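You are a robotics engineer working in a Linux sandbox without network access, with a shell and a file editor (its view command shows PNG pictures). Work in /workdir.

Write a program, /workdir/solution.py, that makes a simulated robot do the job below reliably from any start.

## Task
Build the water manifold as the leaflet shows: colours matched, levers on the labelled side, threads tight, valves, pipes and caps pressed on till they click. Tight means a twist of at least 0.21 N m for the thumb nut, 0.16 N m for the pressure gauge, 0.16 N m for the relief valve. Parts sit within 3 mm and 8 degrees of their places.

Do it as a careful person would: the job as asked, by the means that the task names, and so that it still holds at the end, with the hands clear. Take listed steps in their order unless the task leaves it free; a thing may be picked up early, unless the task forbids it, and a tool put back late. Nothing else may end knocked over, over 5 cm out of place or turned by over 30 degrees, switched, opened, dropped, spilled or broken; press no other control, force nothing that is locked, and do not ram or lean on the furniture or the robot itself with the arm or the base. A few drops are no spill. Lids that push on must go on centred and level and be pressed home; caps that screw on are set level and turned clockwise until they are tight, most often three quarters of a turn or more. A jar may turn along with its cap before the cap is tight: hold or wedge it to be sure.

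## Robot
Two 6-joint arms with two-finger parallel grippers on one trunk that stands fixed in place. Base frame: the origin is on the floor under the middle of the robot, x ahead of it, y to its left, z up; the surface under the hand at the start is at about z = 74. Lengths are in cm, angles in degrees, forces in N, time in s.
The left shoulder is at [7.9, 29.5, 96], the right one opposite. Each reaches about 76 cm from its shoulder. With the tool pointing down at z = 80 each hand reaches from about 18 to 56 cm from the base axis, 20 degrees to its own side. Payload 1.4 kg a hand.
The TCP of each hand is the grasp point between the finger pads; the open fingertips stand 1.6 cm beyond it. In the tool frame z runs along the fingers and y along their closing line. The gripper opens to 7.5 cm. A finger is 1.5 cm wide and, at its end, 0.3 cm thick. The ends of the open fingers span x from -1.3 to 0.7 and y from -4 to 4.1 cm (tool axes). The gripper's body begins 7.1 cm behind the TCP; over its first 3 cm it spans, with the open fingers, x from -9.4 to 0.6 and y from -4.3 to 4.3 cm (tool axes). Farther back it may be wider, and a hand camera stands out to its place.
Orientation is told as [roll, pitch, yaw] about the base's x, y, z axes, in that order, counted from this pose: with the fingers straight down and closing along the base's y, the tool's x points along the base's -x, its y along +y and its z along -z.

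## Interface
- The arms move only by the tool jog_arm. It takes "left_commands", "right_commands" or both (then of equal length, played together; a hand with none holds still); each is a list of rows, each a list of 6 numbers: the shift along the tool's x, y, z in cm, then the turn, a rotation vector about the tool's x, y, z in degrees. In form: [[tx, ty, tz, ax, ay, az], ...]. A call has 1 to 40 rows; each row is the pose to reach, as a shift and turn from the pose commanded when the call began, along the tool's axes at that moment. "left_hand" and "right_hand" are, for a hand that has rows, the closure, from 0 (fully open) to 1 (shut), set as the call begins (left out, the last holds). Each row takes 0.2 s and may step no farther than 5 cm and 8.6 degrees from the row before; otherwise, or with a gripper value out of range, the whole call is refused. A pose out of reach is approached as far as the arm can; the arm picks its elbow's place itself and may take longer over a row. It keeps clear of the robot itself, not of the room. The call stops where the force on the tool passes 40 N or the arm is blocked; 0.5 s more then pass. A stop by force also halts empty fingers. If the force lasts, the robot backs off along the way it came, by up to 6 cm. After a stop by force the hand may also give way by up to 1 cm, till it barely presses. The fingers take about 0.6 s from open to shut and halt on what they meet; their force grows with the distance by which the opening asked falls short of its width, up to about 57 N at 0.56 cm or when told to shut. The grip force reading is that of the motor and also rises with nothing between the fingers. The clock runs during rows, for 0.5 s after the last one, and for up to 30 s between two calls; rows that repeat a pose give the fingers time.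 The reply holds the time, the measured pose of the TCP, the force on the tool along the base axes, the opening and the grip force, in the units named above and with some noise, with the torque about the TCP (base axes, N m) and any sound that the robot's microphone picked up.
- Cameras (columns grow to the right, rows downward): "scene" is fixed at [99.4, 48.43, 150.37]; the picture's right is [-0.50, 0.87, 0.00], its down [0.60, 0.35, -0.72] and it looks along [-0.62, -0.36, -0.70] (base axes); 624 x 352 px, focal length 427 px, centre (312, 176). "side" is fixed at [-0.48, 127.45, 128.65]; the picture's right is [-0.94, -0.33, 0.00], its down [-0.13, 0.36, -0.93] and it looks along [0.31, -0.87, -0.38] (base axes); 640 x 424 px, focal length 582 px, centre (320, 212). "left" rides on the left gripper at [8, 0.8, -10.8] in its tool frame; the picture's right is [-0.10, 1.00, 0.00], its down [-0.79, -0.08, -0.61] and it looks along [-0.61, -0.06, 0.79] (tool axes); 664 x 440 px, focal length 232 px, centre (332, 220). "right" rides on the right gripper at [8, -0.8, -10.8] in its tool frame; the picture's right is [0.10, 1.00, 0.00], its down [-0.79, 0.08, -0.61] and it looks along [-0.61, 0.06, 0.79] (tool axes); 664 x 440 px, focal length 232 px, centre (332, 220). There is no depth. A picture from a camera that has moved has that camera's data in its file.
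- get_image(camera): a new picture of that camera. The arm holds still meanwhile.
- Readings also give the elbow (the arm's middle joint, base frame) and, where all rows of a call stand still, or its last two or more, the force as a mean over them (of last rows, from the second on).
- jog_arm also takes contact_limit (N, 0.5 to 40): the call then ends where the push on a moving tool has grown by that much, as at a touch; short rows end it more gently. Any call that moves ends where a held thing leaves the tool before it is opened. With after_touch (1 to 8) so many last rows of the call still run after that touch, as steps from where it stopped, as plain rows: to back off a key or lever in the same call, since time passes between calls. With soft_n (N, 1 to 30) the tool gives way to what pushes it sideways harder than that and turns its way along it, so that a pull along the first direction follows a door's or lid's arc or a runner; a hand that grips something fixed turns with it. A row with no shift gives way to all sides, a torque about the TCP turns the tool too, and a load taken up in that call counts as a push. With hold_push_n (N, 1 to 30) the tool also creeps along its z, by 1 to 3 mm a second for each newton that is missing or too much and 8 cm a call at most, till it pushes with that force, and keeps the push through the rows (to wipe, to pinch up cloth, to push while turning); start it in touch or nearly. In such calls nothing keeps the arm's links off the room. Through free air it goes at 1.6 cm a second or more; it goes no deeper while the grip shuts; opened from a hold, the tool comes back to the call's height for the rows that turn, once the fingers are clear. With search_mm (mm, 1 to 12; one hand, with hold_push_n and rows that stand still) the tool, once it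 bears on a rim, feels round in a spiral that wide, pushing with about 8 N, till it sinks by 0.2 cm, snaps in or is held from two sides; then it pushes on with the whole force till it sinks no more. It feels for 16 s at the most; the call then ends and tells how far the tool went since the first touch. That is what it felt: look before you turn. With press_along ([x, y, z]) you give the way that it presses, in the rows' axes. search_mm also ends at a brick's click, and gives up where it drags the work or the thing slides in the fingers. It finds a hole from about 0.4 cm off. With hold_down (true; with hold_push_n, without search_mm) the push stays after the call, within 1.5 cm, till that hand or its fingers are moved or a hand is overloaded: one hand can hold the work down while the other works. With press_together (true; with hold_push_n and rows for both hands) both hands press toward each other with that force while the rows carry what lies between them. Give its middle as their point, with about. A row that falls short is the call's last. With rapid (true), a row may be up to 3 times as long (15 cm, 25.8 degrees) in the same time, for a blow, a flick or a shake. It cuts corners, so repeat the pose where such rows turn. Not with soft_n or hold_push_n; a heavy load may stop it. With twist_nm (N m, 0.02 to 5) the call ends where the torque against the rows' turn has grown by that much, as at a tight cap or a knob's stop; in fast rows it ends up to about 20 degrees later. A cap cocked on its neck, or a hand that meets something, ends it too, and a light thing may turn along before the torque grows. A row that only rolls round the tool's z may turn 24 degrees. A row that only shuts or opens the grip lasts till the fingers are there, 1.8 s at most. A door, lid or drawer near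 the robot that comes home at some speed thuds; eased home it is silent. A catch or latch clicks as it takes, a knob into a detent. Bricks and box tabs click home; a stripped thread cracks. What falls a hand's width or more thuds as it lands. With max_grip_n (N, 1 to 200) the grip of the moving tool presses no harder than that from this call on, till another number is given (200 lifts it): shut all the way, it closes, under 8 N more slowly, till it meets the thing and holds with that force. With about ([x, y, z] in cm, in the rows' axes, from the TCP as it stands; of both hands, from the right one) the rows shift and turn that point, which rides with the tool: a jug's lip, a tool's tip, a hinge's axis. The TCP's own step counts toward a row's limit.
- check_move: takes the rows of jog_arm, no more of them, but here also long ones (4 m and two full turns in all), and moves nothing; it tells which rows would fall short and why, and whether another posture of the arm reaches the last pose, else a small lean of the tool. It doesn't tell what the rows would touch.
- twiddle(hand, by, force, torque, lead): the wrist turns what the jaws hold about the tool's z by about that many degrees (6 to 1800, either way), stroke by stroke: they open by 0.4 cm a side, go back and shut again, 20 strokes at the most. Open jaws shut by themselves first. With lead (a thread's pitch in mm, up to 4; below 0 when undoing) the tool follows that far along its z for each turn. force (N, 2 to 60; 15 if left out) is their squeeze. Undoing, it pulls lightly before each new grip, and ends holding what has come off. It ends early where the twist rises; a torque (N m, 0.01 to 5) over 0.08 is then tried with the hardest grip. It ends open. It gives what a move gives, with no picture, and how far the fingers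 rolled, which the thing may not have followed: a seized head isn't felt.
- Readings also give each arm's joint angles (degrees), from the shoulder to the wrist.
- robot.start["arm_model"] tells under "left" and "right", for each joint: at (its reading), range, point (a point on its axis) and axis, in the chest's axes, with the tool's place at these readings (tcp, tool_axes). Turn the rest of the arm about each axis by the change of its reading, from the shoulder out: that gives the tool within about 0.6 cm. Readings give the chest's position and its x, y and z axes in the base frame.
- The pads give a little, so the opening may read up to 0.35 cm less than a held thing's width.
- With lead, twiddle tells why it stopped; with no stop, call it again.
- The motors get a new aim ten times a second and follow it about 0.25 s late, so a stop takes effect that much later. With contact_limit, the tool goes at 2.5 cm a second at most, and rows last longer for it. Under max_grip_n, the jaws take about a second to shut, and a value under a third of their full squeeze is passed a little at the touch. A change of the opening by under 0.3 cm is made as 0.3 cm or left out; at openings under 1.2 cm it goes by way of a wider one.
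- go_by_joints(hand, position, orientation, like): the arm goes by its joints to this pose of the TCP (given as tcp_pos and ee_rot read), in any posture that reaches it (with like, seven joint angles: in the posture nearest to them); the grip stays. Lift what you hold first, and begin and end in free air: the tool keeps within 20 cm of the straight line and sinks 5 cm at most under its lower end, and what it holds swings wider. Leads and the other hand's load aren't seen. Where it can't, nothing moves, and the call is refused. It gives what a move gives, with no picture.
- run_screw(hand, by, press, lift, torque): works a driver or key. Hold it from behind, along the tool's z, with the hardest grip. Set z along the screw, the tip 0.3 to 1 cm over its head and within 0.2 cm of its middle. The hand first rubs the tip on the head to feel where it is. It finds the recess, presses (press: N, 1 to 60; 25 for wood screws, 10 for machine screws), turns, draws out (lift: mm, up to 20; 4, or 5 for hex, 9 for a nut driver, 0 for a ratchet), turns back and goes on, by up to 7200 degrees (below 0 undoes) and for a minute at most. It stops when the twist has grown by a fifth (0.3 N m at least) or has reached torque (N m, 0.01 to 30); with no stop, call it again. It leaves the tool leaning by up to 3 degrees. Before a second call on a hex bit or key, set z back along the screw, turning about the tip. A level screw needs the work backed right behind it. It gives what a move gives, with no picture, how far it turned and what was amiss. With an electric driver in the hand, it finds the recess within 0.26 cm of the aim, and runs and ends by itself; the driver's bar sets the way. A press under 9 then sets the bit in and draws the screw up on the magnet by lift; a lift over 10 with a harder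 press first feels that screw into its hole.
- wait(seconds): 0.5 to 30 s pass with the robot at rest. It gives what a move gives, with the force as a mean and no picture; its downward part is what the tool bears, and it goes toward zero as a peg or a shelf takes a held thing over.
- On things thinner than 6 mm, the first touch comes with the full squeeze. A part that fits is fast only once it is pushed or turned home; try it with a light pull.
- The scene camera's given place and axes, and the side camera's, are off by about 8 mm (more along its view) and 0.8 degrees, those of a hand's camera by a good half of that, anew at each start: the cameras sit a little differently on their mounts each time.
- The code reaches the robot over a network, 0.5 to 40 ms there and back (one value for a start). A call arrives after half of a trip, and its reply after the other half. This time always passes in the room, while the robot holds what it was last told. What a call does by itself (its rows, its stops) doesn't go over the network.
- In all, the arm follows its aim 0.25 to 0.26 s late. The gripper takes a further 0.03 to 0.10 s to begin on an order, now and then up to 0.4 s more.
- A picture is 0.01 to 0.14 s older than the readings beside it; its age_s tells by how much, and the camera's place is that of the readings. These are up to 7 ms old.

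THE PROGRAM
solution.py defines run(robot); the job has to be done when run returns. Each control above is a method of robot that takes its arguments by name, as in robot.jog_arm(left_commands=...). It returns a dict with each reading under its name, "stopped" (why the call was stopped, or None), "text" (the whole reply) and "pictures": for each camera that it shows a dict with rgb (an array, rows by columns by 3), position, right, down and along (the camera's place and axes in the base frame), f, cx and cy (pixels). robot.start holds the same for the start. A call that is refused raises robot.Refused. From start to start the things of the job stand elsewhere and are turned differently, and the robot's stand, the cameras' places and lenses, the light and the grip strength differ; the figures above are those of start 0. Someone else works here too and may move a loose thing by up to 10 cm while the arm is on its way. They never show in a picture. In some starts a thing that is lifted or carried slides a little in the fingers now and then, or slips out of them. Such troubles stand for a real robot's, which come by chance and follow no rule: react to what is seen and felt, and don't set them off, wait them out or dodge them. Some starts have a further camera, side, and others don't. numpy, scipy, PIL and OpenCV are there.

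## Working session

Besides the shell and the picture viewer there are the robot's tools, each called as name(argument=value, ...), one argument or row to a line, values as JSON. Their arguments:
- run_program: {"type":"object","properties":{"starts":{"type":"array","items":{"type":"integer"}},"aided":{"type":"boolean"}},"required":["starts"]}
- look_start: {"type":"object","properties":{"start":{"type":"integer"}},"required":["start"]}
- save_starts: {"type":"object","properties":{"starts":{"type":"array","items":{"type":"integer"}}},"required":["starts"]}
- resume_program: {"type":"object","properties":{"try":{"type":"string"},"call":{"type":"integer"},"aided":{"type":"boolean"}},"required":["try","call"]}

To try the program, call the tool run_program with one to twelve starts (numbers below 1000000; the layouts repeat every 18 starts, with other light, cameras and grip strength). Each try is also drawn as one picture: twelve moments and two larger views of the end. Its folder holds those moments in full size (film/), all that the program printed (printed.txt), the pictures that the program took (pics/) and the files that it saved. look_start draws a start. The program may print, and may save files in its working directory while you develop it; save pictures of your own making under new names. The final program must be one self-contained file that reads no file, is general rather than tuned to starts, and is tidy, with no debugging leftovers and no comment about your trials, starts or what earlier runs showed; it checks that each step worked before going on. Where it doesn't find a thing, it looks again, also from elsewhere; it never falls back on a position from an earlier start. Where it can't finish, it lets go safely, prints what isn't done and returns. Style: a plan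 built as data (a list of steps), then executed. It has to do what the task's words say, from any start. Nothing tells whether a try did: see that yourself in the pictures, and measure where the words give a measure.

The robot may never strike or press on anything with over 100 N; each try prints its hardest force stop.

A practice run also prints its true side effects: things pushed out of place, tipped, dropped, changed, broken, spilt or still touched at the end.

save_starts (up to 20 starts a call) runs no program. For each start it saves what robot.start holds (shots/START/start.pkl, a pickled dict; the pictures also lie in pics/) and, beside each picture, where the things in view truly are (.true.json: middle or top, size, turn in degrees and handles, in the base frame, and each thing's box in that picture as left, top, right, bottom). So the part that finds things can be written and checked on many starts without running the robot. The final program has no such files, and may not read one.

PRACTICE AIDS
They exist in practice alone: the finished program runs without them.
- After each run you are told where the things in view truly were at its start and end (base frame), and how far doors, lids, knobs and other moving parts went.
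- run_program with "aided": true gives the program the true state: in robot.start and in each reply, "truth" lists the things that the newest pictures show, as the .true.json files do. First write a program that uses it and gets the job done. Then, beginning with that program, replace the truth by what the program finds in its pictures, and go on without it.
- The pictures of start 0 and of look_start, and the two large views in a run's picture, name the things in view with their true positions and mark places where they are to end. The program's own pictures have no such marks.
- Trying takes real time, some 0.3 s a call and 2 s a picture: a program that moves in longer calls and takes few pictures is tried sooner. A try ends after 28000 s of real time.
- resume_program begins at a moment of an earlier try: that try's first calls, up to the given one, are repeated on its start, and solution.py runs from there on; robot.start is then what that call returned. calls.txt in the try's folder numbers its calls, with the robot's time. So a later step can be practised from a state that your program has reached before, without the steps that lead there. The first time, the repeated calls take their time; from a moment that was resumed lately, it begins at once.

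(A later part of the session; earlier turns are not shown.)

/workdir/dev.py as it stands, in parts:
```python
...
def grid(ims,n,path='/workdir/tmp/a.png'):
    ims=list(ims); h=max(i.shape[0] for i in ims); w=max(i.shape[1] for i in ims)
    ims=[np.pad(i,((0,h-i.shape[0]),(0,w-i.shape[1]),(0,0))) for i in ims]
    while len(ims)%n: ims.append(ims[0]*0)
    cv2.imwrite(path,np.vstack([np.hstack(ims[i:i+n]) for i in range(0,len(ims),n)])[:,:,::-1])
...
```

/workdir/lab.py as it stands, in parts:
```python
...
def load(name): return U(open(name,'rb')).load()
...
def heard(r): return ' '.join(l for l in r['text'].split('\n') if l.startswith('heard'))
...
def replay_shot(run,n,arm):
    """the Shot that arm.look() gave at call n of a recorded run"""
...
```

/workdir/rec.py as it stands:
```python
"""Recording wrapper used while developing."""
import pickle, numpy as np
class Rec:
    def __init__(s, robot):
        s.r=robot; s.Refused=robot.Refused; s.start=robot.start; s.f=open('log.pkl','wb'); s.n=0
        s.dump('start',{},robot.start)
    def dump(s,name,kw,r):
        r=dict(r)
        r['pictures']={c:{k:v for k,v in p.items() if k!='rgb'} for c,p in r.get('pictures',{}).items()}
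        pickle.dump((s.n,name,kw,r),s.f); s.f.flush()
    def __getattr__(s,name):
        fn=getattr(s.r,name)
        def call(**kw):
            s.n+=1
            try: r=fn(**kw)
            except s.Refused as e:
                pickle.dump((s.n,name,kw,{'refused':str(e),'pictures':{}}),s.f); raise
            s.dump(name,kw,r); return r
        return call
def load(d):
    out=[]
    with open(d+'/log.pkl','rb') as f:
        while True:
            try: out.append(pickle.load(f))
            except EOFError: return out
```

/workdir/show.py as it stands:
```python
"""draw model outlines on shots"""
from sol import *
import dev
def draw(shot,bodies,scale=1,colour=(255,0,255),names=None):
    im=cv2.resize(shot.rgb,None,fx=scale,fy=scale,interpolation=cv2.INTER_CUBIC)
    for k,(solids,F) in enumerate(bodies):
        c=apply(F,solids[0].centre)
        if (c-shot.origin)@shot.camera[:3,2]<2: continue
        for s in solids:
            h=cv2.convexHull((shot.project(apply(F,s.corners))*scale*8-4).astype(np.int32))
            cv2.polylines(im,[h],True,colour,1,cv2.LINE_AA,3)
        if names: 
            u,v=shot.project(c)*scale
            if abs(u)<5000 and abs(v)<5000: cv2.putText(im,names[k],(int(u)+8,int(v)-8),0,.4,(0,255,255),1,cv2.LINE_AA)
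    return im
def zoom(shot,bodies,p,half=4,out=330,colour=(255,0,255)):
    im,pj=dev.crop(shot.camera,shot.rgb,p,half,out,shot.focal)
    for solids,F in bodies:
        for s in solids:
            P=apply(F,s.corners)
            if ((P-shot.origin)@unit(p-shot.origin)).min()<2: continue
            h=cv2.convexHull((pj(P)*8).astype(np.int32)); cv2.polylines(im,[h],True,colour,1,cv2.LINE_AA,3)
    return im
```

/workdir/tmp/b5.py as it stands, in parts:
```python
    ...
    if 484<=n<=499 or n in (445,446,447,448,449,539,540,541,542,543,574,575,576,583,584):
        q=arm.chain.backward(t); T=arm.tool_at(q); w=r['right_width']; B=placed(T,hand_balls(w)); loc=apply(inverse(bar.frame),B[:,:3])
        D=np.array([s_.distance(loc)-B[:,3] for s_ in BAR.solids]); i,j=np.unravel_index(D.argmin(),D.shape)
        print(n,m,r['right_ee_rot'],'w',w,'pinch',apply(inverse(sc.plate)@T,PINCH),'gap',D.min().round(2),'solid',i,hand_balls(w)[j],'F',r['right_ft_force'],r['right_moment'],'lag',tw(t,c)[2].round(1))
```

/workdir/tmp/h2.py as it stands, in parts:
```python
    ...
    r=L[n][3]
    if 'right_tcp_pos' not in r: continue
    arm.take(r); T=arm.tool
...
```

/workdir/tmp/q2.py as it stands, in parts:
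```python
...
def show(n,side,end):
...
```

```bash
cd /workdir; cat > lg <<'E'
#!/bin/bash
# lg RUN from to [grep -v pattern]: log lines between two call numbers
awk -v a=$2 -v b=$3 '{n=$1; gsub(/[\[\]]/,"",n); if (n+0>=a && n+0<=b) print}' /workdir/runs/$1/dbg.txt | sed 's/; the commanded pose is now the measured one//; s/real .* sim/sim/; s/  */ /g; s/\[ /[/g' | grep -v "${4:-xxxx}" | cut -c1-${W:-170}
E
chmod +x lg; ./lg 028_start43 240 1000 "stroke\|step \[\|sink\|press " | head -90
```

```text
[257] inspect [682, 696, 81] 938 [-0.13 -0.45 -0.09 -0.11 0.16 0.14] mount 141 171 T(-1.3 0.1 3.1 t0 y-90)
[257] checkpoint == thumb nut at the inlet end sim 321.1 rss 212
[257] carry thumb nut [44.72 46.83 75.16] 1.0 l w2.72 5>5
[260] track thumb nut 0.43 0.82 [-0. -0. 0. -0.03 -0.01 -0.02]
[264] track thumb nut -0.09 0.64 [-0. -0. 0. -0.04 0.13 0.03]
[264] track thumb nut -0.08 0.88 [-0.01 -0.01 0. -0.04 0.14 0.04]
[264] TROUBLE thumb nut at the inlet end the thumb nut is not where it was 
[264] checkpoint == thumb nut at the inlet end sim 330.2 rss 212
[275] found thumb nut [44.71 46.81 75.23] 1.0 0.87 0.84
[275] survey 3 missing [] trays {1: array([0. , -5. , 32.25]), -1: array([0. , -5.75, -32.5 ])}
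[275] carry thumb nut [44.71 46.81 75.23] 1.0 l w2.72 0>0
[278] track thumb nut 0.94 0.98 [-0.01 0. -0. 0.01 0.1 -0.15]
[282] track thumb nut 0.9 0.98 [0. -0. -0. -0.02 0.02 0.07]
[284] down [-0.15 0.27 0.09 -0.04 -0.05 0.05] open 5.41 F[-1. -0. 0.]
[285] shut 2.52 2.72 [0.04 -0.07 0.05 0.08 0.02 0.17]
[289] held 42 1.0 [-0.03 0.01 0.33 0.01 -0. -0. ] | other 39 [-0. -0.91 0.13 -0.1 -0. 0.14] 2.5
[292] held 41 0.95 [-0.05 0.08 0.34 0. -0. 0.03] | other 38 [0.01 -14.98 0.13 -0.3 -0.01 0.1 ] 2.5
[292] mount 212 351 [0.04 -0.22 -0.28 0.18 -0.07 0.08]
[296] held 40 0.93 [-0.01 0.07 0.1 -0.02 0. 0.02] | other 34 [-0.04 1.82 0.1 0.17 0. -0.2 ] 2.5
[296] mount 213 331 [-0.09 -0.29 -0.25 0.18 -0.04 0.09]
[327] screw from -15 to 50 opening 4.2 height 0.57
[396] !! left stopped in row 8 (left hand): the torque grew by the amount asked [3.5 0.7 -0.1]
[402] tighten [0.25 0.33 0.42 0.4 ] friction 0.09 [0.21 0.57 4.68 -0.09 0.09 -0.21] T(0.0 15.2 3.5 t0 y-66)
[407] inspect [33, 33, 20] 62 [0.02 -0.24 -0. -0.01 0.01 0.07] mount 175 343 T(0.0 15.2 3.5 t0 y-66)
[407] checkpoint == thumb nut at the far end sim 610.8 rss 212
[407] carry thumb nut [45.51 55.44 75.03] 1.0 l w2.72 -10>-10 stop[31. 7.]u
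[410] track thumb nut 0.94 0.93 [0.02 0.01 0. 0.03 -0.01 0.12]
[418] track thumb nut 0.92 0.93 [-0.01 -0. -0. -0.05 -0.03 0.09]
[420] down [-0.1 -0.05 -0.04 -0.03 0.05 -0.06] open 5.41 F[-2. -2. 2.]
[421] shut 2.7 2.72 [-0.07 0.05 0.18 -0.07 0.05 0.03]
[425] held 43 1.0 [-0.01 0.54 0.15 -0.05 -0.01 0.05] | other 43 [0.04 0.09 0.16 -0.11 -0.01 0.13] 2.7
[428] held 43 1.0 [0.06 0.16 0.19 -0.02 -0. 0.03] | other 43 [0.07 0.19 0.18 -0.04 -0.01 0.05] 2.7
[443] carry thumb nut [31.13 7.01 74.8 ] 1.0 r w2.72 -20>-20
[447] track thumb nut 0.97 0.95 [-0. 0. 0. 0.04 -0.05 -0.11]
[450] track thumb nut 0.97 0.95 [-0.02 0.01 0. -0. -0.02 0.05]
[452] down [0.05 0.12 -0.1 -0.02 0. 0.05] open 5.41 F[-4. -6. 2.]
[453] shut 2.58 2.72 [-0.25 0.19 -0.18 -0.03 -0.07 0.05]
[457] held 49 0.91 [-0.01 -0.24 -0.03 0.01 0. -0.01] | other 49 [-0. -1.01 -0.06 -0.03 0. 0.05] 2.58
[460] held 51 0.94 [-0. -0.19 -0.04 0. 0. -0.01] | other 50 [-0.01 -0.47 -0.03 0. 0. -0.02] 2.55
[460] mount 142 177 [0.05 -0.2 0.08 -0.08 0.14 0.01]
[465] held 53 0.98 [0.02 -0.14 -0.09 -0.04 0.01 -0.01] | other 50 [0. -1.2 -0.18 -0.13 0.01 0.11] 2.52
[465] mount 121 157 [0.15 0.65 0.1 -0.05 0.05 0.13]
[481] screw from 5 to 40 opening 3.52 height 0.62
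[610] !! right stopped in row 5 (right hand): the torque grew by the amount asked [-0.8 -1. 0.6]
[617] tighten [0.22 0.29 0.35 0.51 0.43] friction 0.1 [0.17 -0.32 3.63 0.24 -0.02 0.28] T(1.5 -15.1 3.5 t0 y29)
[622] inspect [58, 58, 7] 71 [-0.97 0.94 -0. 0.03 0.02 0.23] mount 31 192 T(1.5 -15.1 3.5 t0 y29)
[622] checkpoint == pressure gauge sim 1003.4 rss 212
[622] carry pressure gauge [37.08 -14.08 77. ] 1.0 l w4.55 -20>-20
[626] track pressure gauge 0.59 0.68 [-0.01 0.04 -0. -0.23 0.25 -0.3 ]
[631] track pressure gauge 0.71 0.69 [-0. 0.11 0. -0.03 -0.02 0.01]
[637] down [-0.09 0.07 0.12 0.02 0.05 -0.02] open 7.16 F[-4. 4. -0.]
[638] shut 4.47 4.55 [0.14 -0.13 0.22 0.06 0.07 -0.04]
[642] held 118 0.76 [-0.18 0.11 0.03 0. 0.01 0.09] | other 120 [-0.14 0.23 0.14 -0. 0.01 0.11] 4.47
[645] held 129 0.84 [-0.03 0.04 0.06 -0.01 -0. 0.02] | other 125 [-0.03 0.1 0.21 -0.03 -0. 0.06] 4.45
[645] mount 62 497 [-0.02 0.32 -0.22 -0.33 -0.13 -0.08]
[648] plate 23 0.19 [0.01 -0.02 2.7 -0.61 0.04 -0.07]
[648] plate 108 0.6 [-0. 0.08 5.92 -1.32 0.13 -0.05]
[651] held 117 0.76 [-0. -0.09 0.03 0.01 0. -0.03] | other 114 [-0.01 -0.16 0.04 -0.01 0. -0. ] 4.45
[651] mount 354 503 [-0.32 0.32 -0.04 0.04 0.02 0.13]
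[656] held 119 0.77 [0.01 -0.03 0.01 0. 0. -0.01] | other 112 [-0.06 0.54 0.08 0.04 0.01 -0.03] 4.45
[656] mount 341 501 [-0.2 0.2 0.08 0.04 0.05 0.13]
[663] screw from -50 to 100 opening 6.15 height 0.57
[678] !! left stopped in row 19 (left hand): the torque grew by the amount asked [-0.1 0.4 0.5]
[687] tighten [0.22 0.23 0.23 0.25 0.24 0.47 1.04] friction 0.08 [-0.5 -0.53 4.97 0.17 0.05 0.18] 
[692] inspect [115, 115, 25] 171 [0.46 -0.38 -0. -0.01 -0.03 0.09] mount 205 311 
[692] checkpoint == relief valve sim 1159.2 rss 212
[692] carry relief valve [36.88 -24.19 77.08] 1.0 r w2.75 -25>-25
[696] track relief valve 0.46 0.59 [0. -0.02 0. 0.32 0.21 0.01]
[699] track relief valve 0.4 0.56 [-0.03 -0.01 0. 0. 0. 0.01]
[704] down [-0.13 -0.22 -0.09 -0.05 -0.04 -0.07] open 5.36 F[-1. 1. -1.]
[705] shut 2.62 2.75 [0.13 -0.15 -0.04 -0.08 0.04 -0.09]
[709] held 42 0.39 [-0.24 0.61 0.09 0.05 0.03 -0.02] | other 61 [-0.27 4.63 0.05 0.24 0.03 -0.17] 2.62
[712] held 62 0.57 [-0.23 -0.4 0.19 -0.04 0.03 0.04] | other 55 [-0.23 0.3 0.21 -0.13 0.04 0.29] 2.62
[712] mount 257 397 [0.08 0.19 -0.1 -0.05 0.14 0.03]
[716] held 59 0.54 [-0.19 0.19 0.27 0.03 0.02 -0.02] | other 58 [-0.31 1.12 0.48 0.02 0.04 0.1 ] 2.62
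[716] mount 246 365 [0.1 -0.08 -0.11 -0.07 0.17 0.07]
[740] screw from -30 to 85 opening 4.32 height 0.58
[761] !! right stopped in row 10 (right hand): the torque grew by the amount asked [-4.1 -3. -2.6]
[770] tighten [0.23 0.31 0.26 0.29 0.26 0.41 0.51] friction 0.09 [0.82 -0.76 3.53 0.06 0.2 -0. ] 
[775] inspect [98, 97, 52] 132 [-1. 0.67 -0. 0.02 0.01 0.2 ] mount 226 347 
[775] checkpoint == valve 1 sim 1328.4 rss 212
[779] labels [[1.0, 0.0, 0.0, 0.0], [0.0, 1.0, 0.0, 0.0], [0.0, 0.0, 1.0, 0.0], [0.0, 0.0, 0.0, 1.0]]
[779] carry blue lever valve [53.64 42.93 77.03] 1.0 l w2.34 -15>-15
[782] track blue lever valve 0.54 0.72 [-0.02 0.06 -0.03 -0.1 -0.02 -0.01]
[782] rivals [0.72 0.25 0.26 0.25] [0.72 0.64 0.33 0.05 0.04 0.11 0.09 0.09 0.09 -0.02 0.01 0.11 0.1 0.11 0.07 0.01 -0.01 0.1 0.1 0.08 0.11 0.12 0.42 0.69]
[786] track blue lever valve 0.5 0.75 [-0.01 0.01 -0.75 -0.01 0.02 -0.01]
[788] down [0.01 0.2 -0.5 -0.03 0.03 -0.02] open 4.95 F[5. 2. -0.]
[789] shut 2.33 2.34 [0.01 0.2 -0.47 -0.04 0.03 -0. ]
[793] held 87 0.72 [0.04 0.08 0.9 0.01 0.01 -0.01] | other 83 [0.23 -1.33 1.6 0.06 0.02 -0.31] 2.33
[796] held 91 0.75 [-0.03 0.15 -0. -0.02 -0.01 0.06] | other 44 [-0.24 -8.77 -1.45 -0.72 0. 0.35] 2.33
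```

```bash
cd /workdir; W=150 ./lg 028_start43 296 331; W=150 ./lg 028_start43 465 622 | awk 'NR<14 || NR%6==0'; W=200 ./lg 028_start43 836 1040 "stroke\|step \[\|sink\|press \|plan failed\|no hand\|checkpoint" | head -48
```

```text
[296] held 40 0.93 [-0.01 0.07 0.1 -0.02 0. 0.02] | other 34 [-0.04 1.82 0.1 0.17 0. -0.2 ] 2.5
[296] mount 213 331 [-0.09 -0.29 -0.25 0.18 -0.04 0.09]
[297] step [0. 0.] [-0. -0.04 -0.09 0.04 -0.01 2.68] push -0.38 F[0. -0. 1.] T(0.1 15.0 6.3 t0 y-51)
[298] step [0. 0.] [-0.03 0.05 -0.09 -0.07 -0.05 2.38] push 0.0 F[-0. 0. 1.] T(0.0 15.0 6.0 t0 y-51)
[299] step [0. 0.] [-0.07 0.24 -0.1 -0.04 -0.06 1.94] push -0.14 F[-0. 0. -0.] T(0.0 15.0 5.5 t0 y-51)
[300] step [0. 0.] [-0.05 0.15 -0.15 0.02 -0.05 1.9 ] push 0.22 F[0. 0. 2.] T(0.1 15.0 5.5 t0 y-51)
[301] step [0. 0.] [-0.03 0.05 -0.11 0.01 -0.05 1.9 ] push 0.62 F[2. 0. 5.] T(0.1 15.0 5.5 t0 y-51)
[302] step [0. 0.] [-0.03 0.05 -0.12 0.01 -0.05 1.88] push 0.68 F[2. 0. 4.] T(0.1 15.0 5.5 t0 y-51)
[303] step [0. 0.] [-0.03 0.05 -0.12 0.01 -0.05 1.89] push 0.71 F[1. 0. 4.] T(0.1 15.0 5.5 t0 y-51)
[304] step [-0.04 -0.02] [-0.03 0.05 -0.18 0.02 -0.05 1.89] push 0.7 F[3. 1. 4.] T(0.1 15.0 5.5 t0 y-51)
[305] step [0.02 -0.06] [-0.12 0.03 -0.21 0.02 -0.06 1.9 ] push 0.71 F[6. -0. 4.] T(0.1 15.0 5.5 t0 y-51)
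[306] step [0.08 -0.01] [-0.12 0.03 -0.3 0.02 -0.06 1.88] push 0.68 F[1. 0. 5.] T(0.1 15.0 5.5 t0 y-51)
[307] step [0.07 0.07] [-0.13 0.02 -0.31 -0. -0.01 1.87] push 0.69 F[-1. -0. 4.] T(0.1 15.0 5.5 t0 y-51)
[308] step [-0.01 0.11] [-0.22 -0. -0.41 0. 0.02 1.87] push 0.7 F[-1. -1. 3.] T(0.1 15.0 5.5 t0 y-51)
[309] step [-0.09 0.08] [-0.22 0. -0.39 0. 0.02 1.87] push 0.7 F[1. -0. 5.] T(0.1 15.0 5.5 t0 y-51)
[310] step [-0.13 0.01] [-0.2 -0.1 -0.39 0.01 0.03 1.88] push 0.71 F[2. 0. 5.] T(0.1 15.0 5.5 t0 y-51)
[311] step [-0.11 -0.08] [-0.27 -0.22 -0.36 0.01 0. 1.88] push 0.7 F[3. -0. 5.] T(0.1 15.0 5.5 t0 y-51)
[312] step [-0.05 -0.13] [-0.32 -0.43 -0.35 0.01 -0.02 1.88] push 0.7 F[3. 1. 5.] T(0.1 15.0 5.5 t1 y-51)
[313] step [0.03 -0.15] [-0.32 -0.43 -0.28 0.04 -0.02 1.87] push 0.69 F[-1. 0. 5.] T(0.1 15.0 5.5 t1 y-51)
[314] step [0.11 -0.12] [-0.32 -0.43 -0.18 0.04 -0.05 1.86] push 0.69 F[0. 1. 6.] T(0.1 15.0 5.5 t1 y-51)
[315] step [0.16 -0.05] [-0.32 -0.43 -0.18 0.04 -0.07 1.87] push 0.71 F[-1. 1. 4.] T(0.1 15.0 5.5 t1 y-51)
[316] step [0.17 0.04] [-0.36 -0.24 -0.29 0.01 -0.09 1.86] push 0.69 F[-4. 1. 3.] T(0.1 15.0 5.5 t0 y-51)
[317] step [0.14 0.12] [-0.34 -0.33 -0.27 0.07 -0.08 1.88] push 0.72 F[-5. -0. 4.] T(0.2 15.0 5.5 t0 y-51)
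[318] step [0.07 0.17] [-0.34 -0.33 -0.3 0.14 0.02 1.85] push 0.67 F[-4. 0. 3.] T(0.2 15.0 5.5 t1 y-51)
[319] step [-0.01 0.19] [-0.42 -0.45 -0.4 0.14 0.04 1.86] push 0.71 F[-0. -0. 4.] T(0.2 15.1 5.5 t1 y-51)
[320] step [-0.09 0.18] [-0.51 -0.48 -0.4 0.15 0.06 1.87] push 0.71 F[2. -0. 4.] T(0.2 15.1 5.5 t1 y-51)
[321] step [-0.16 0.13] [-0.76 -0.74 -0.4 0.15 0.08 1.88] push 0.71 F[3. 0. 4.] T(0.2 15.1 5.5 t1 y-51)
[322] step [-0.2 0.05] [-0.76 -1.15 -0.39 0.06 0.1 1.86] push 0.68 F[2. -1. 5.] T(0.2 15.1 5.5 t1 y-51)
[323] step [-0.21 -0.03] [-0.5 -1.4 -0.29 -0.15 0.21 1.4 ] push 0.24 F[2. -1. 0.] T(-0.1 15.2 5.0 t2 y-51)
[324] sink [-0.59 -1.01 -0.18 -0.1 0.19 0.66] push 0.06 F[1. 0. -0.] T(0.0 15.2 4.2 t0 y-51)
[325] sink [-0.61 -0.92 -0.18 -0.06 0.17 0.61] push 0.75 F[-4. 0. 2.] T(0.0 15.2 4.2 t0 y-51)
[326] sink [-0.59 -0.6 -0.18 -0.06 0.12 0.57] push 0.76 F[-4. 1. 3.] T(0.0 15.2 4.2 t0 y-51)
[327] sink [-0.59 -0.6 -0.18 -0.06 0.12 0.57] push 0.8 F[-4. 1. 4.] T(0.0 15.2 4.2 t0 y-51)
[327] screw from -15 to 50 opening 4.2 height 0.57
[328] stroke 50 [-0.47 0.1 0.9 -0.02 0.02 0.06] [0.06 0.34 0.1 ] 2.5 F[-4. -2. -1.] None T(0.0 15.2 4.2 t0 y-101)
[330] stroke 115 [0.18 -0.01 0.7 0.04 0.09 -0.19] [0.09 0.32 0.12] 2.67 F[-6. -1. -0.] None T(0.0 15.2 4.2 t0 y-164)
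[465] held 53 0.98 [0.02 -0.14 -0.09 -0.04 0.01 -0.01] | other 50 [0. -1.2 -0.18 -0.13 0.01 0.11] 2.52
[465] mount 121 157 [0.15 0.65 0.1 -0.05 0.05 0.13]
[471] step [0. 0.] [0.33 -0.24 0.15 0.16 0.12 3.14] push -0.2 F[2. 2. -1.] T(0.2 -15.1 6.7 t1 y40)
[472] step [0. 0.] [0.09 0.12 0.11 -0.11 -0.07 2.47] push -0.58 F[2. 2. -1.] T(-0.1 -15.3 6.0 t1 y40)
[473] step [0. 0.] [0.13 -0.01 0.06 -0.02 -0.04 2.37] push 0.2 F[-4. -2. -0.] T(0.0 -15.3 6.0 t1 y40)
[474] step [0. 0.] [0.37 -0.37 0.09 0.13 0.07 2.4 ] push 0.33 F[1. 1. 0.] T(0.2 -15.2 6.0 t1 y40)
[475] step [0. 0.] [0.33 -0.24 0.05 0.05 0.01 2.06] push 0.29 F[2. 2. -1.] T(0.1 -15.3 5.6 t1 y40)
[476] step [0. 0.] [0.38 -0.16 0.08 -0.03 -0.03 1.7 ] push 0.23 F[3. 3. -0.] T(0.0 -15.3 5.2 t1 y40)
[477] step [0. 0.] [0.51 -0.34 0.1 0.01 0. 1.46] push 0.39 F[1. 1. 0.] T(0.1 -15.2 5.1 t1 y40)
[478] sink [0.51 -0.35 0.06 -0.05 -0.04 1.1 ] push 0.44 F[2. 1. 1.] T(0.0 -15.3 4.7 t1 y40)
[479] sink [0.76 -0.5 0.13 -0.06 0.01 0.78] push 0.48 F[7. 4. -1.] T(0.0 -15.2 4.3 t1 y40)
[480] sink [0.58 -0.61 0.1 -0. -0.04 0.61] push 0.63 F[3. 3. 4.] T(0.0 -15.2 4.2 t0 y40)
[481] sink [0.58 -0.61 0.09 0. -0.04 0.62] push 0.81 F[3. 3. 2.] T(0.0 -15.2 4.2 t0 y40)
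[488] stroke 145 [0.13 -0.36 0.63 0.16 0.05 0.07] [-0.16 -0.17 0.09] 2.62 F[5. 3. 0.] None T(0.0 -15.2 4.2 t0 y-103)
[500] stroke 355 [0.05 -0.39 0.7 0.25 -0.06 -0.04] [-0.22 0. 0.1 ] 2.6 F[-0. -0. -0.] None T(-0.1 -15.2 4.1 t0 y53)
[512] stroke 565 [0.05 -0.39 0.6 0.15 -0.06 -0.03] [-0.13 -0.03 0.09] 2.65 F[2. 1. 1.] None T(-0.1 -15.2 4.0 t0 y-151)
[524] stroke 775 [0.05 -0.39 0.8 0.19 -0.04 0.04] [-0.32 0.08 0.08] 2.62 F[8. 6. 0.] None T(1.5 -15.2 4.0 t0 y10)
[536] stroke 985 [0.13 -0.05 0.76 0.17 -0.04 0.03] [-0.16 -0.11 0.11] 2.65 F[-2. -1. 2.] None T(1.5 -15.2 3.9 t0 y166)
[548] stroke 1195 [0.27 -0.2 0.6 0.13 0.07 0.03] [0.08 -0.07 0.07] 2.6 F[-9. -6. 1.] None T(1.5 -15.1 3.8 t0 y-38)
[560] stroke 1405 [0.27 0.11 0.73 0.18 -0.09 -0.01] [-0.04 -0.07 0.1 ] 2.67 F[-8. -6. 1.] None T(1.5 -15.1 3.8 t0 y119)
[572] stroke 1615 [0.31 -0.29 1. 0.15 0.12 -0.14] [0.04 -0.13 0.12] 2.6 F[-8. -6. 0.] None T(1.5 -15.1 3.7 t0 y-83)
[584] stroke 1825 [0.22 -0.01 1. 0.25 0.02 0. ] [-0.24 0.02 0.12] 2.67 F[7. 6. 0.] None T(1.5 -15.1 3.6 t0 y74)
[596] stroke 2035 [0.13 -0.05 0.76 0.22 -0.03 0.01] [-0.32 0.09 0.04] 2.6 F[7. 6. 1.] None T(1.5 -15.1 3.6 t0 y-127)
[608] stroke 2245 [0.46 -0.14 1.07 0.19 0.07 -0.02] [-0.01 -0.08 0.14] 2.55 F[6. 5. 2.] None T(1.5 -15.1 3.5 t0 y42)
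[622] carry pressure gauge [37.08 -14.08 77. ] 1.0 l w4.55 -20>-20
[836] track red lever valve 0.66 0.47 [0.01 0.01 -0.17 -0.09 0.16 0.03]
[842] down [0.08 0.19 0.3 -0.07 0. -0.07] open 6.2 F[2. 2. 3.]
[843] shut 4.97 5.0 [0.22 0.47 0.16 -0.1 0.02 -0. ]
[847] held 90 0.69 [0.3 3.96 -0.44 -0.02 -0. 0. ] | other 39 [0.45 40.27 -0.37 -0.26 -0. 0.46] 4.97
[851] held 93 0.72 [-0.23 1.05 0.35 -0.05 0. 0.02] | other 56 [0.05 -47.04 -0.45 -0.14 0.01 0.3 ] 4.97
[866] carry red lever valve [38.68 12.25 75.17] 0.0 l w3.49 -45>45 stop[34. 12.]u
[869] track red lever valve 0.2 0.57 [-0.02 0.01 0.49 0.05 -0.21 0.14]
[869] rivals [0.09 0.33 0.09 0.09] [0.32 0.33]
[873] track red lever valve 0.12 0.54 [-0.01 0. 0.09 -0.04 -0.01 -0.01]
[873] track red lever valve 0.16 0.56 [-0. -0.02 0.13 -0.04 -0.01 -0.02]
[873] TROUBLE valve 2 the red lever valve is not where it was 
[890] found red lever valve [38.95 11.9 75.22] -0.0 0.73 0.76
[890] survey 4 missing [] trays {1: array([-5.92, -3.68, 32.12]), -1: array([-5.92, -4.43, -32.63])}
[890] carry red lever valve [38.95 11.9 75.22] -0.0 r w3.49 -45>45 stop[31. 7.]u
[893] track red lever valve 0.35 0.64 [-0. 0.02 0.67 -0.15 -0.1 0.03]
[893] rivals [0.28 0.5 0.28 0.28] [0.49 0.5 ]
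[898] track red lever valve 0.06 0.58 [0. 0.06 0.1 -0. 0. 0.01]
[898] track red lever valve 0.06 0.52 [-0.04 0. 2.35 -0.13 0.16 0.09]
[898] TROUBLE valve 2 the red lever valve is not where it was 
[919] found red lever valve [38.76 11.84 75.09] 0.0 0.72 0.76
[919] survey 5 missing [] trays {1: array([-5.92, -3.68, 32.12]), -1: array([-5.92, -4.43, -32.63])}
[919] carry red lever valve [38.76 11.84 75.09] 0.0 l w3.49 -45>45 stop[34. 12.]u
[923] track red lever valve 0.3 0.58 [-0. -0.07 -0.4 0.05 0.15 0.14]
[923] rivals [0.15 0.36 0.15 0.15] [0.36 0.34]
[927] track red lever valve 0.17 0.55 [-0.02 -0.03 0.29 -0.11 0.02 0.08]
[927] track red lever valve 0.14 0.53 [-0.01 -0.03 0.53 -0.17 0.04 0.11]
[927] TROUBLE valve 2 the red lever valve is not where it was 
[947] stale test cap [37.09 -8.57 75.54]
[947] found red lever valve [38.97 11.94 75.24] -0.0 0.66 0.7
[947] found test cap [50.49 0.88 75.9 ] 1.0 0.33 0.0
[947] survey 5 missing [] trays {1: array([-5.92, -3.68, 32.12]), -1: array([-5.92, -4.43, -32.63])}
[947] carry red lever valve [38.97 11.94 75.24] -0.0 r w3.49 -45>45 stop[31. 7.]u
[950] track red lever valve 0.4 0.61 [0. 0. 0.29 -0.19 -0.16 0.02]
[950] rivals [0.24 0.45 0.26 0.24] [0.45 0.45]
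[954] track red lever valve 0.12 0.59 [-0.01 -0.05 0.16 0.01 0.02 -0.01]
[954] track red lever valve 0.11 0.58 [-0.01 -0.01 0.48 -0.02 0.05 -0.01]
[954] TROUBLE valve 2 the red lever valve is not where it was 
[975] stale test cap [50.49 0.88 75.9 ]
[975] found red lever valve [38.92 11.96 75.03] -0.0 0.78 0.77
[975] found test cap [50.79 0.57 75.91] 1.0 0.31 0.35
[975] survey 5 missing [] trays {1: array([-5.92, -3.68, 32.12]), -1: array([-5.92, -4.43, -32.63])}
[975] carry red lever valve [38.92 11.96 75.03] -0.0 l w3.49 -45>45 stop[34. 12.]u
[979] track red lever valve 0.27 0.53 [-0.02 -0.06 1.04 -0.05 0.12 0.17]
[979] rivals [0.13 0.36 0.13 0.13] [0.24 0.36]
[979] TROUBLE valve 2 the red lever valve looks different from near 
[979] carry red lever valve [38.38 11.9 75.19] 0.0 l w3.49 -5>-5 stop[37. 24.]
[982] track red lever valve 0.73 0.64 [-0.01 -0.02 -0.32 0.43 0.02 0.01]
[982] rivals [0.58 0.87 0.57 0.57] [0.78 0.87]
```

```bash
cd /workdir; W=150 ./lg 028_start43 510 526; cat zs.py; ./py - <<'E'
from lab import *
import rec,dev
L={x[0]:x for x in rec.load('runs/028_start43')}
for n in range(513,523):
    r=L[n][3]; print(n,L[n][1],r['right_tcp_pos'],r['right_ft_force'],r['right_moment'],r['right_width'],[ (t['centre'],t['yaw']) for t in r.get('truth',[]) if 'plate' in t['name'] or 'bar' in t['name']], heard(r))
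job=load('runs/028_start43/ck_866.pkl')[1] if 0 else load('runs/028_start43/ck_264.pkl')[1]
ims=[]
import show
for n,side,p in [(260,0,(44.7,46.8,75.2)),(264,0,(44.7,46.8,75.2)),(869,0,(38.8,11.9,75.2)),(873,0,(38.8,11.9,75.2)),(893,1,(38.8,11.9,75.2)),(898,1,(38.8,11.9,75.2))]:
    sh,t=replay_shot('runs/028_start43',n,job.arms[side]); ims.append(show.zoom(sh,[],np.array(p),4.5,330))
dev.grid(ims,3)
E
```

```text
[510] stroke 530 [-0.04 -0.42 0.47 0.27 -0.16 0. ] [-0.17 -0.1 0.13] 2.67 F[-8. -5. 0.] None T(-0.1 -15.2 4.1 t0 y-117)
[512] stroke 565 [0.05 -0.39 0.6 0.15 -0.06 -0.03] [-0.13 -0.03 0.09] 2.65 F[2. 1. 1.] None T(-0.1 -15.2 4.0 t0 y-151)
[514] stroke 600 [0.1 -0.26 0.53 0.23 -0.08 -0.06] [-0.08 -0.2 0.09] 2.52 F[-7. -3. -0.] None T(-0.1 -15.2 4.0 t0 y178)
[516] stroke 635 [0.05 -0.39 0.4 0.23 -0.15 0.04] [-0.19 -0.11 0.04] 2.6 F[-8. -4. 0.] None T(0.0 -15.2 4.0 t0 y143)
[518] stroke 670 [0.1 -0.26 0.33 0.25 -0.16 -0.11] [-0.18 -0.11 0.02] 2.67 F[-8. -4. -0.] None T(0.0 -15.2 4.0 t0 y108)
[520] stroke 705 [0.08 -0.48 0.5 0.3 -0.01 0.07] [-0.15 -0.12 0.07] 2.65 F[3. 2. 1.] None T(0.0 -15.2 4.0 t0 y74)
[522] stroke 740 [1.47 -1.14 0.42 0.7 0.3 0.02] [0.07 -0.1 0.09] 2.5 F[4. 2. 0.] None T(1.5 -15.2 4.0 t0 y44)
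[524] stroke 775 [0.05 -0.39 0.8 0.19 -0.04 0.04] [-0.32 0.08 0.08] 2.62 F[8. 6. 0.] None T(1.5 -15.2 4.0 t0 y10)
[526] stroke 810 [0.17 -0.45 0.83 0.22 -0.02 -0.04] [-0.34 -0.05 0.11] 2.7 F[-4. -1. 2.] None T(1.5 -15.2 4.0 t0 y-24)
"""./py zs.py run [first [count]] : tile the debug zooms"""
import sys,glob,dev,cv2
fs=sorted(glob.glob(glob.glob('/workdir/runs/'+sys.argv[1]+'*')[0]+'/z_*.png'))
a=int(sys.argv[2]) if len(sys.argv)>2 else 0; n=int(sys.argv[3]) if len(sys.argv)>3 else 6
fs=[f for f in fs if int(f[-8:-4])>=a][:n]; ims=[]
for f in fs:
    im=cv2.imread(f)[:,:,::-1].copy(); cv2.putText(im,f[-8:-4],(3,14),0,.5,(0,255,255),1); ims.append(im)
dev.grid(ims,2)
513 jog_arm [50.33, -1.2, 80.09] [-6.3, -3.9, 0.0] [-0.02, -0.05, -0.05] 3.55 [([50.5, 14.0, 76.7], -90.0), ([49.2, 14.1, 79.2], -90.0)] 
514 jog_arm [50.26, -0.98, 80.14] [-7.1, -3.4, -0.4] [-0.08, -0.2, 0.09] 2.52 [([50.5, 14.0, 76.7], -90.0), ([49.2, 14.1, 79.2], -90.0)] 
515 jog_arm [50.33, -1.14, 80.28] [-7.7, -3.9, 0.5] [0.02, -0.05, -0.09] 3.52 [([50.5, 14.0, 76.7], -90.0), ([49.2, 14.1, 79.2], -90.0)] 
516 jog_arm [50.26, -1.05, 80.23] [-7.6, -4.2, 0.1] [-0.19, -0.11, 0.04] 2.6 [([50.5, 14.0, 76.7], -90.0), ([49.2, 14.1, 79.2], -90.0)] 
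517 jog_arm [50.34, -1.22, 80.08] [-6.6, -3.8, 0.1] [0.0, -0.08, -0.06] 3.5 [([50.5, 14.0, 76.7], -90.0), ([49.2, 14.1, 79.2], -90.0)] 
518 jog_arm [50.28, -1.06, 80.07] [-8.3, -4.5, -0.5] [-0.18, -0.11, 0.02] 2.67 [([50.5, 14.0, 76.7], -90.0), ([49.2, 14.1, 79.2], -90.0)] 
519 jog_arm [50.47, -1.13, 80.22] [-2.5, -1.3, 0.3] [0.01, -0.07, -0.04] 3.48 [([50.5, 14.0, 76.7], -90.0), ([49.2, 14.1, 79.2], -90.0)] 
520 jog_arm [50.33, -0.91, 80.24] [3.0, 2.2, 1.2] [-0.15, -0.12, 0.07] 2.65 [([50.5, 14.0, 76.7], -90.0), ([49.2, 14.1, 79.2], -90.0)] 
521 jog_arm [50.75, -0.77, 80.15] [8.9, 5.5, -1.8] [-0.09, 0.76, -1.51] 3.55 [([49.1, 14.2, 76.8], -84.0), ([47.7, 14.2, 79.2], -84.0)] 
522 jog_arm [50.73, -0.59, 80.18] [3.7, 2.3, 0.2] [0.07, -0.1, 0.09] 2.5 [([49.1, 14.2, 76.7], -84.0), ([47.9, 14.1, 79.2], -84.0)] 
```

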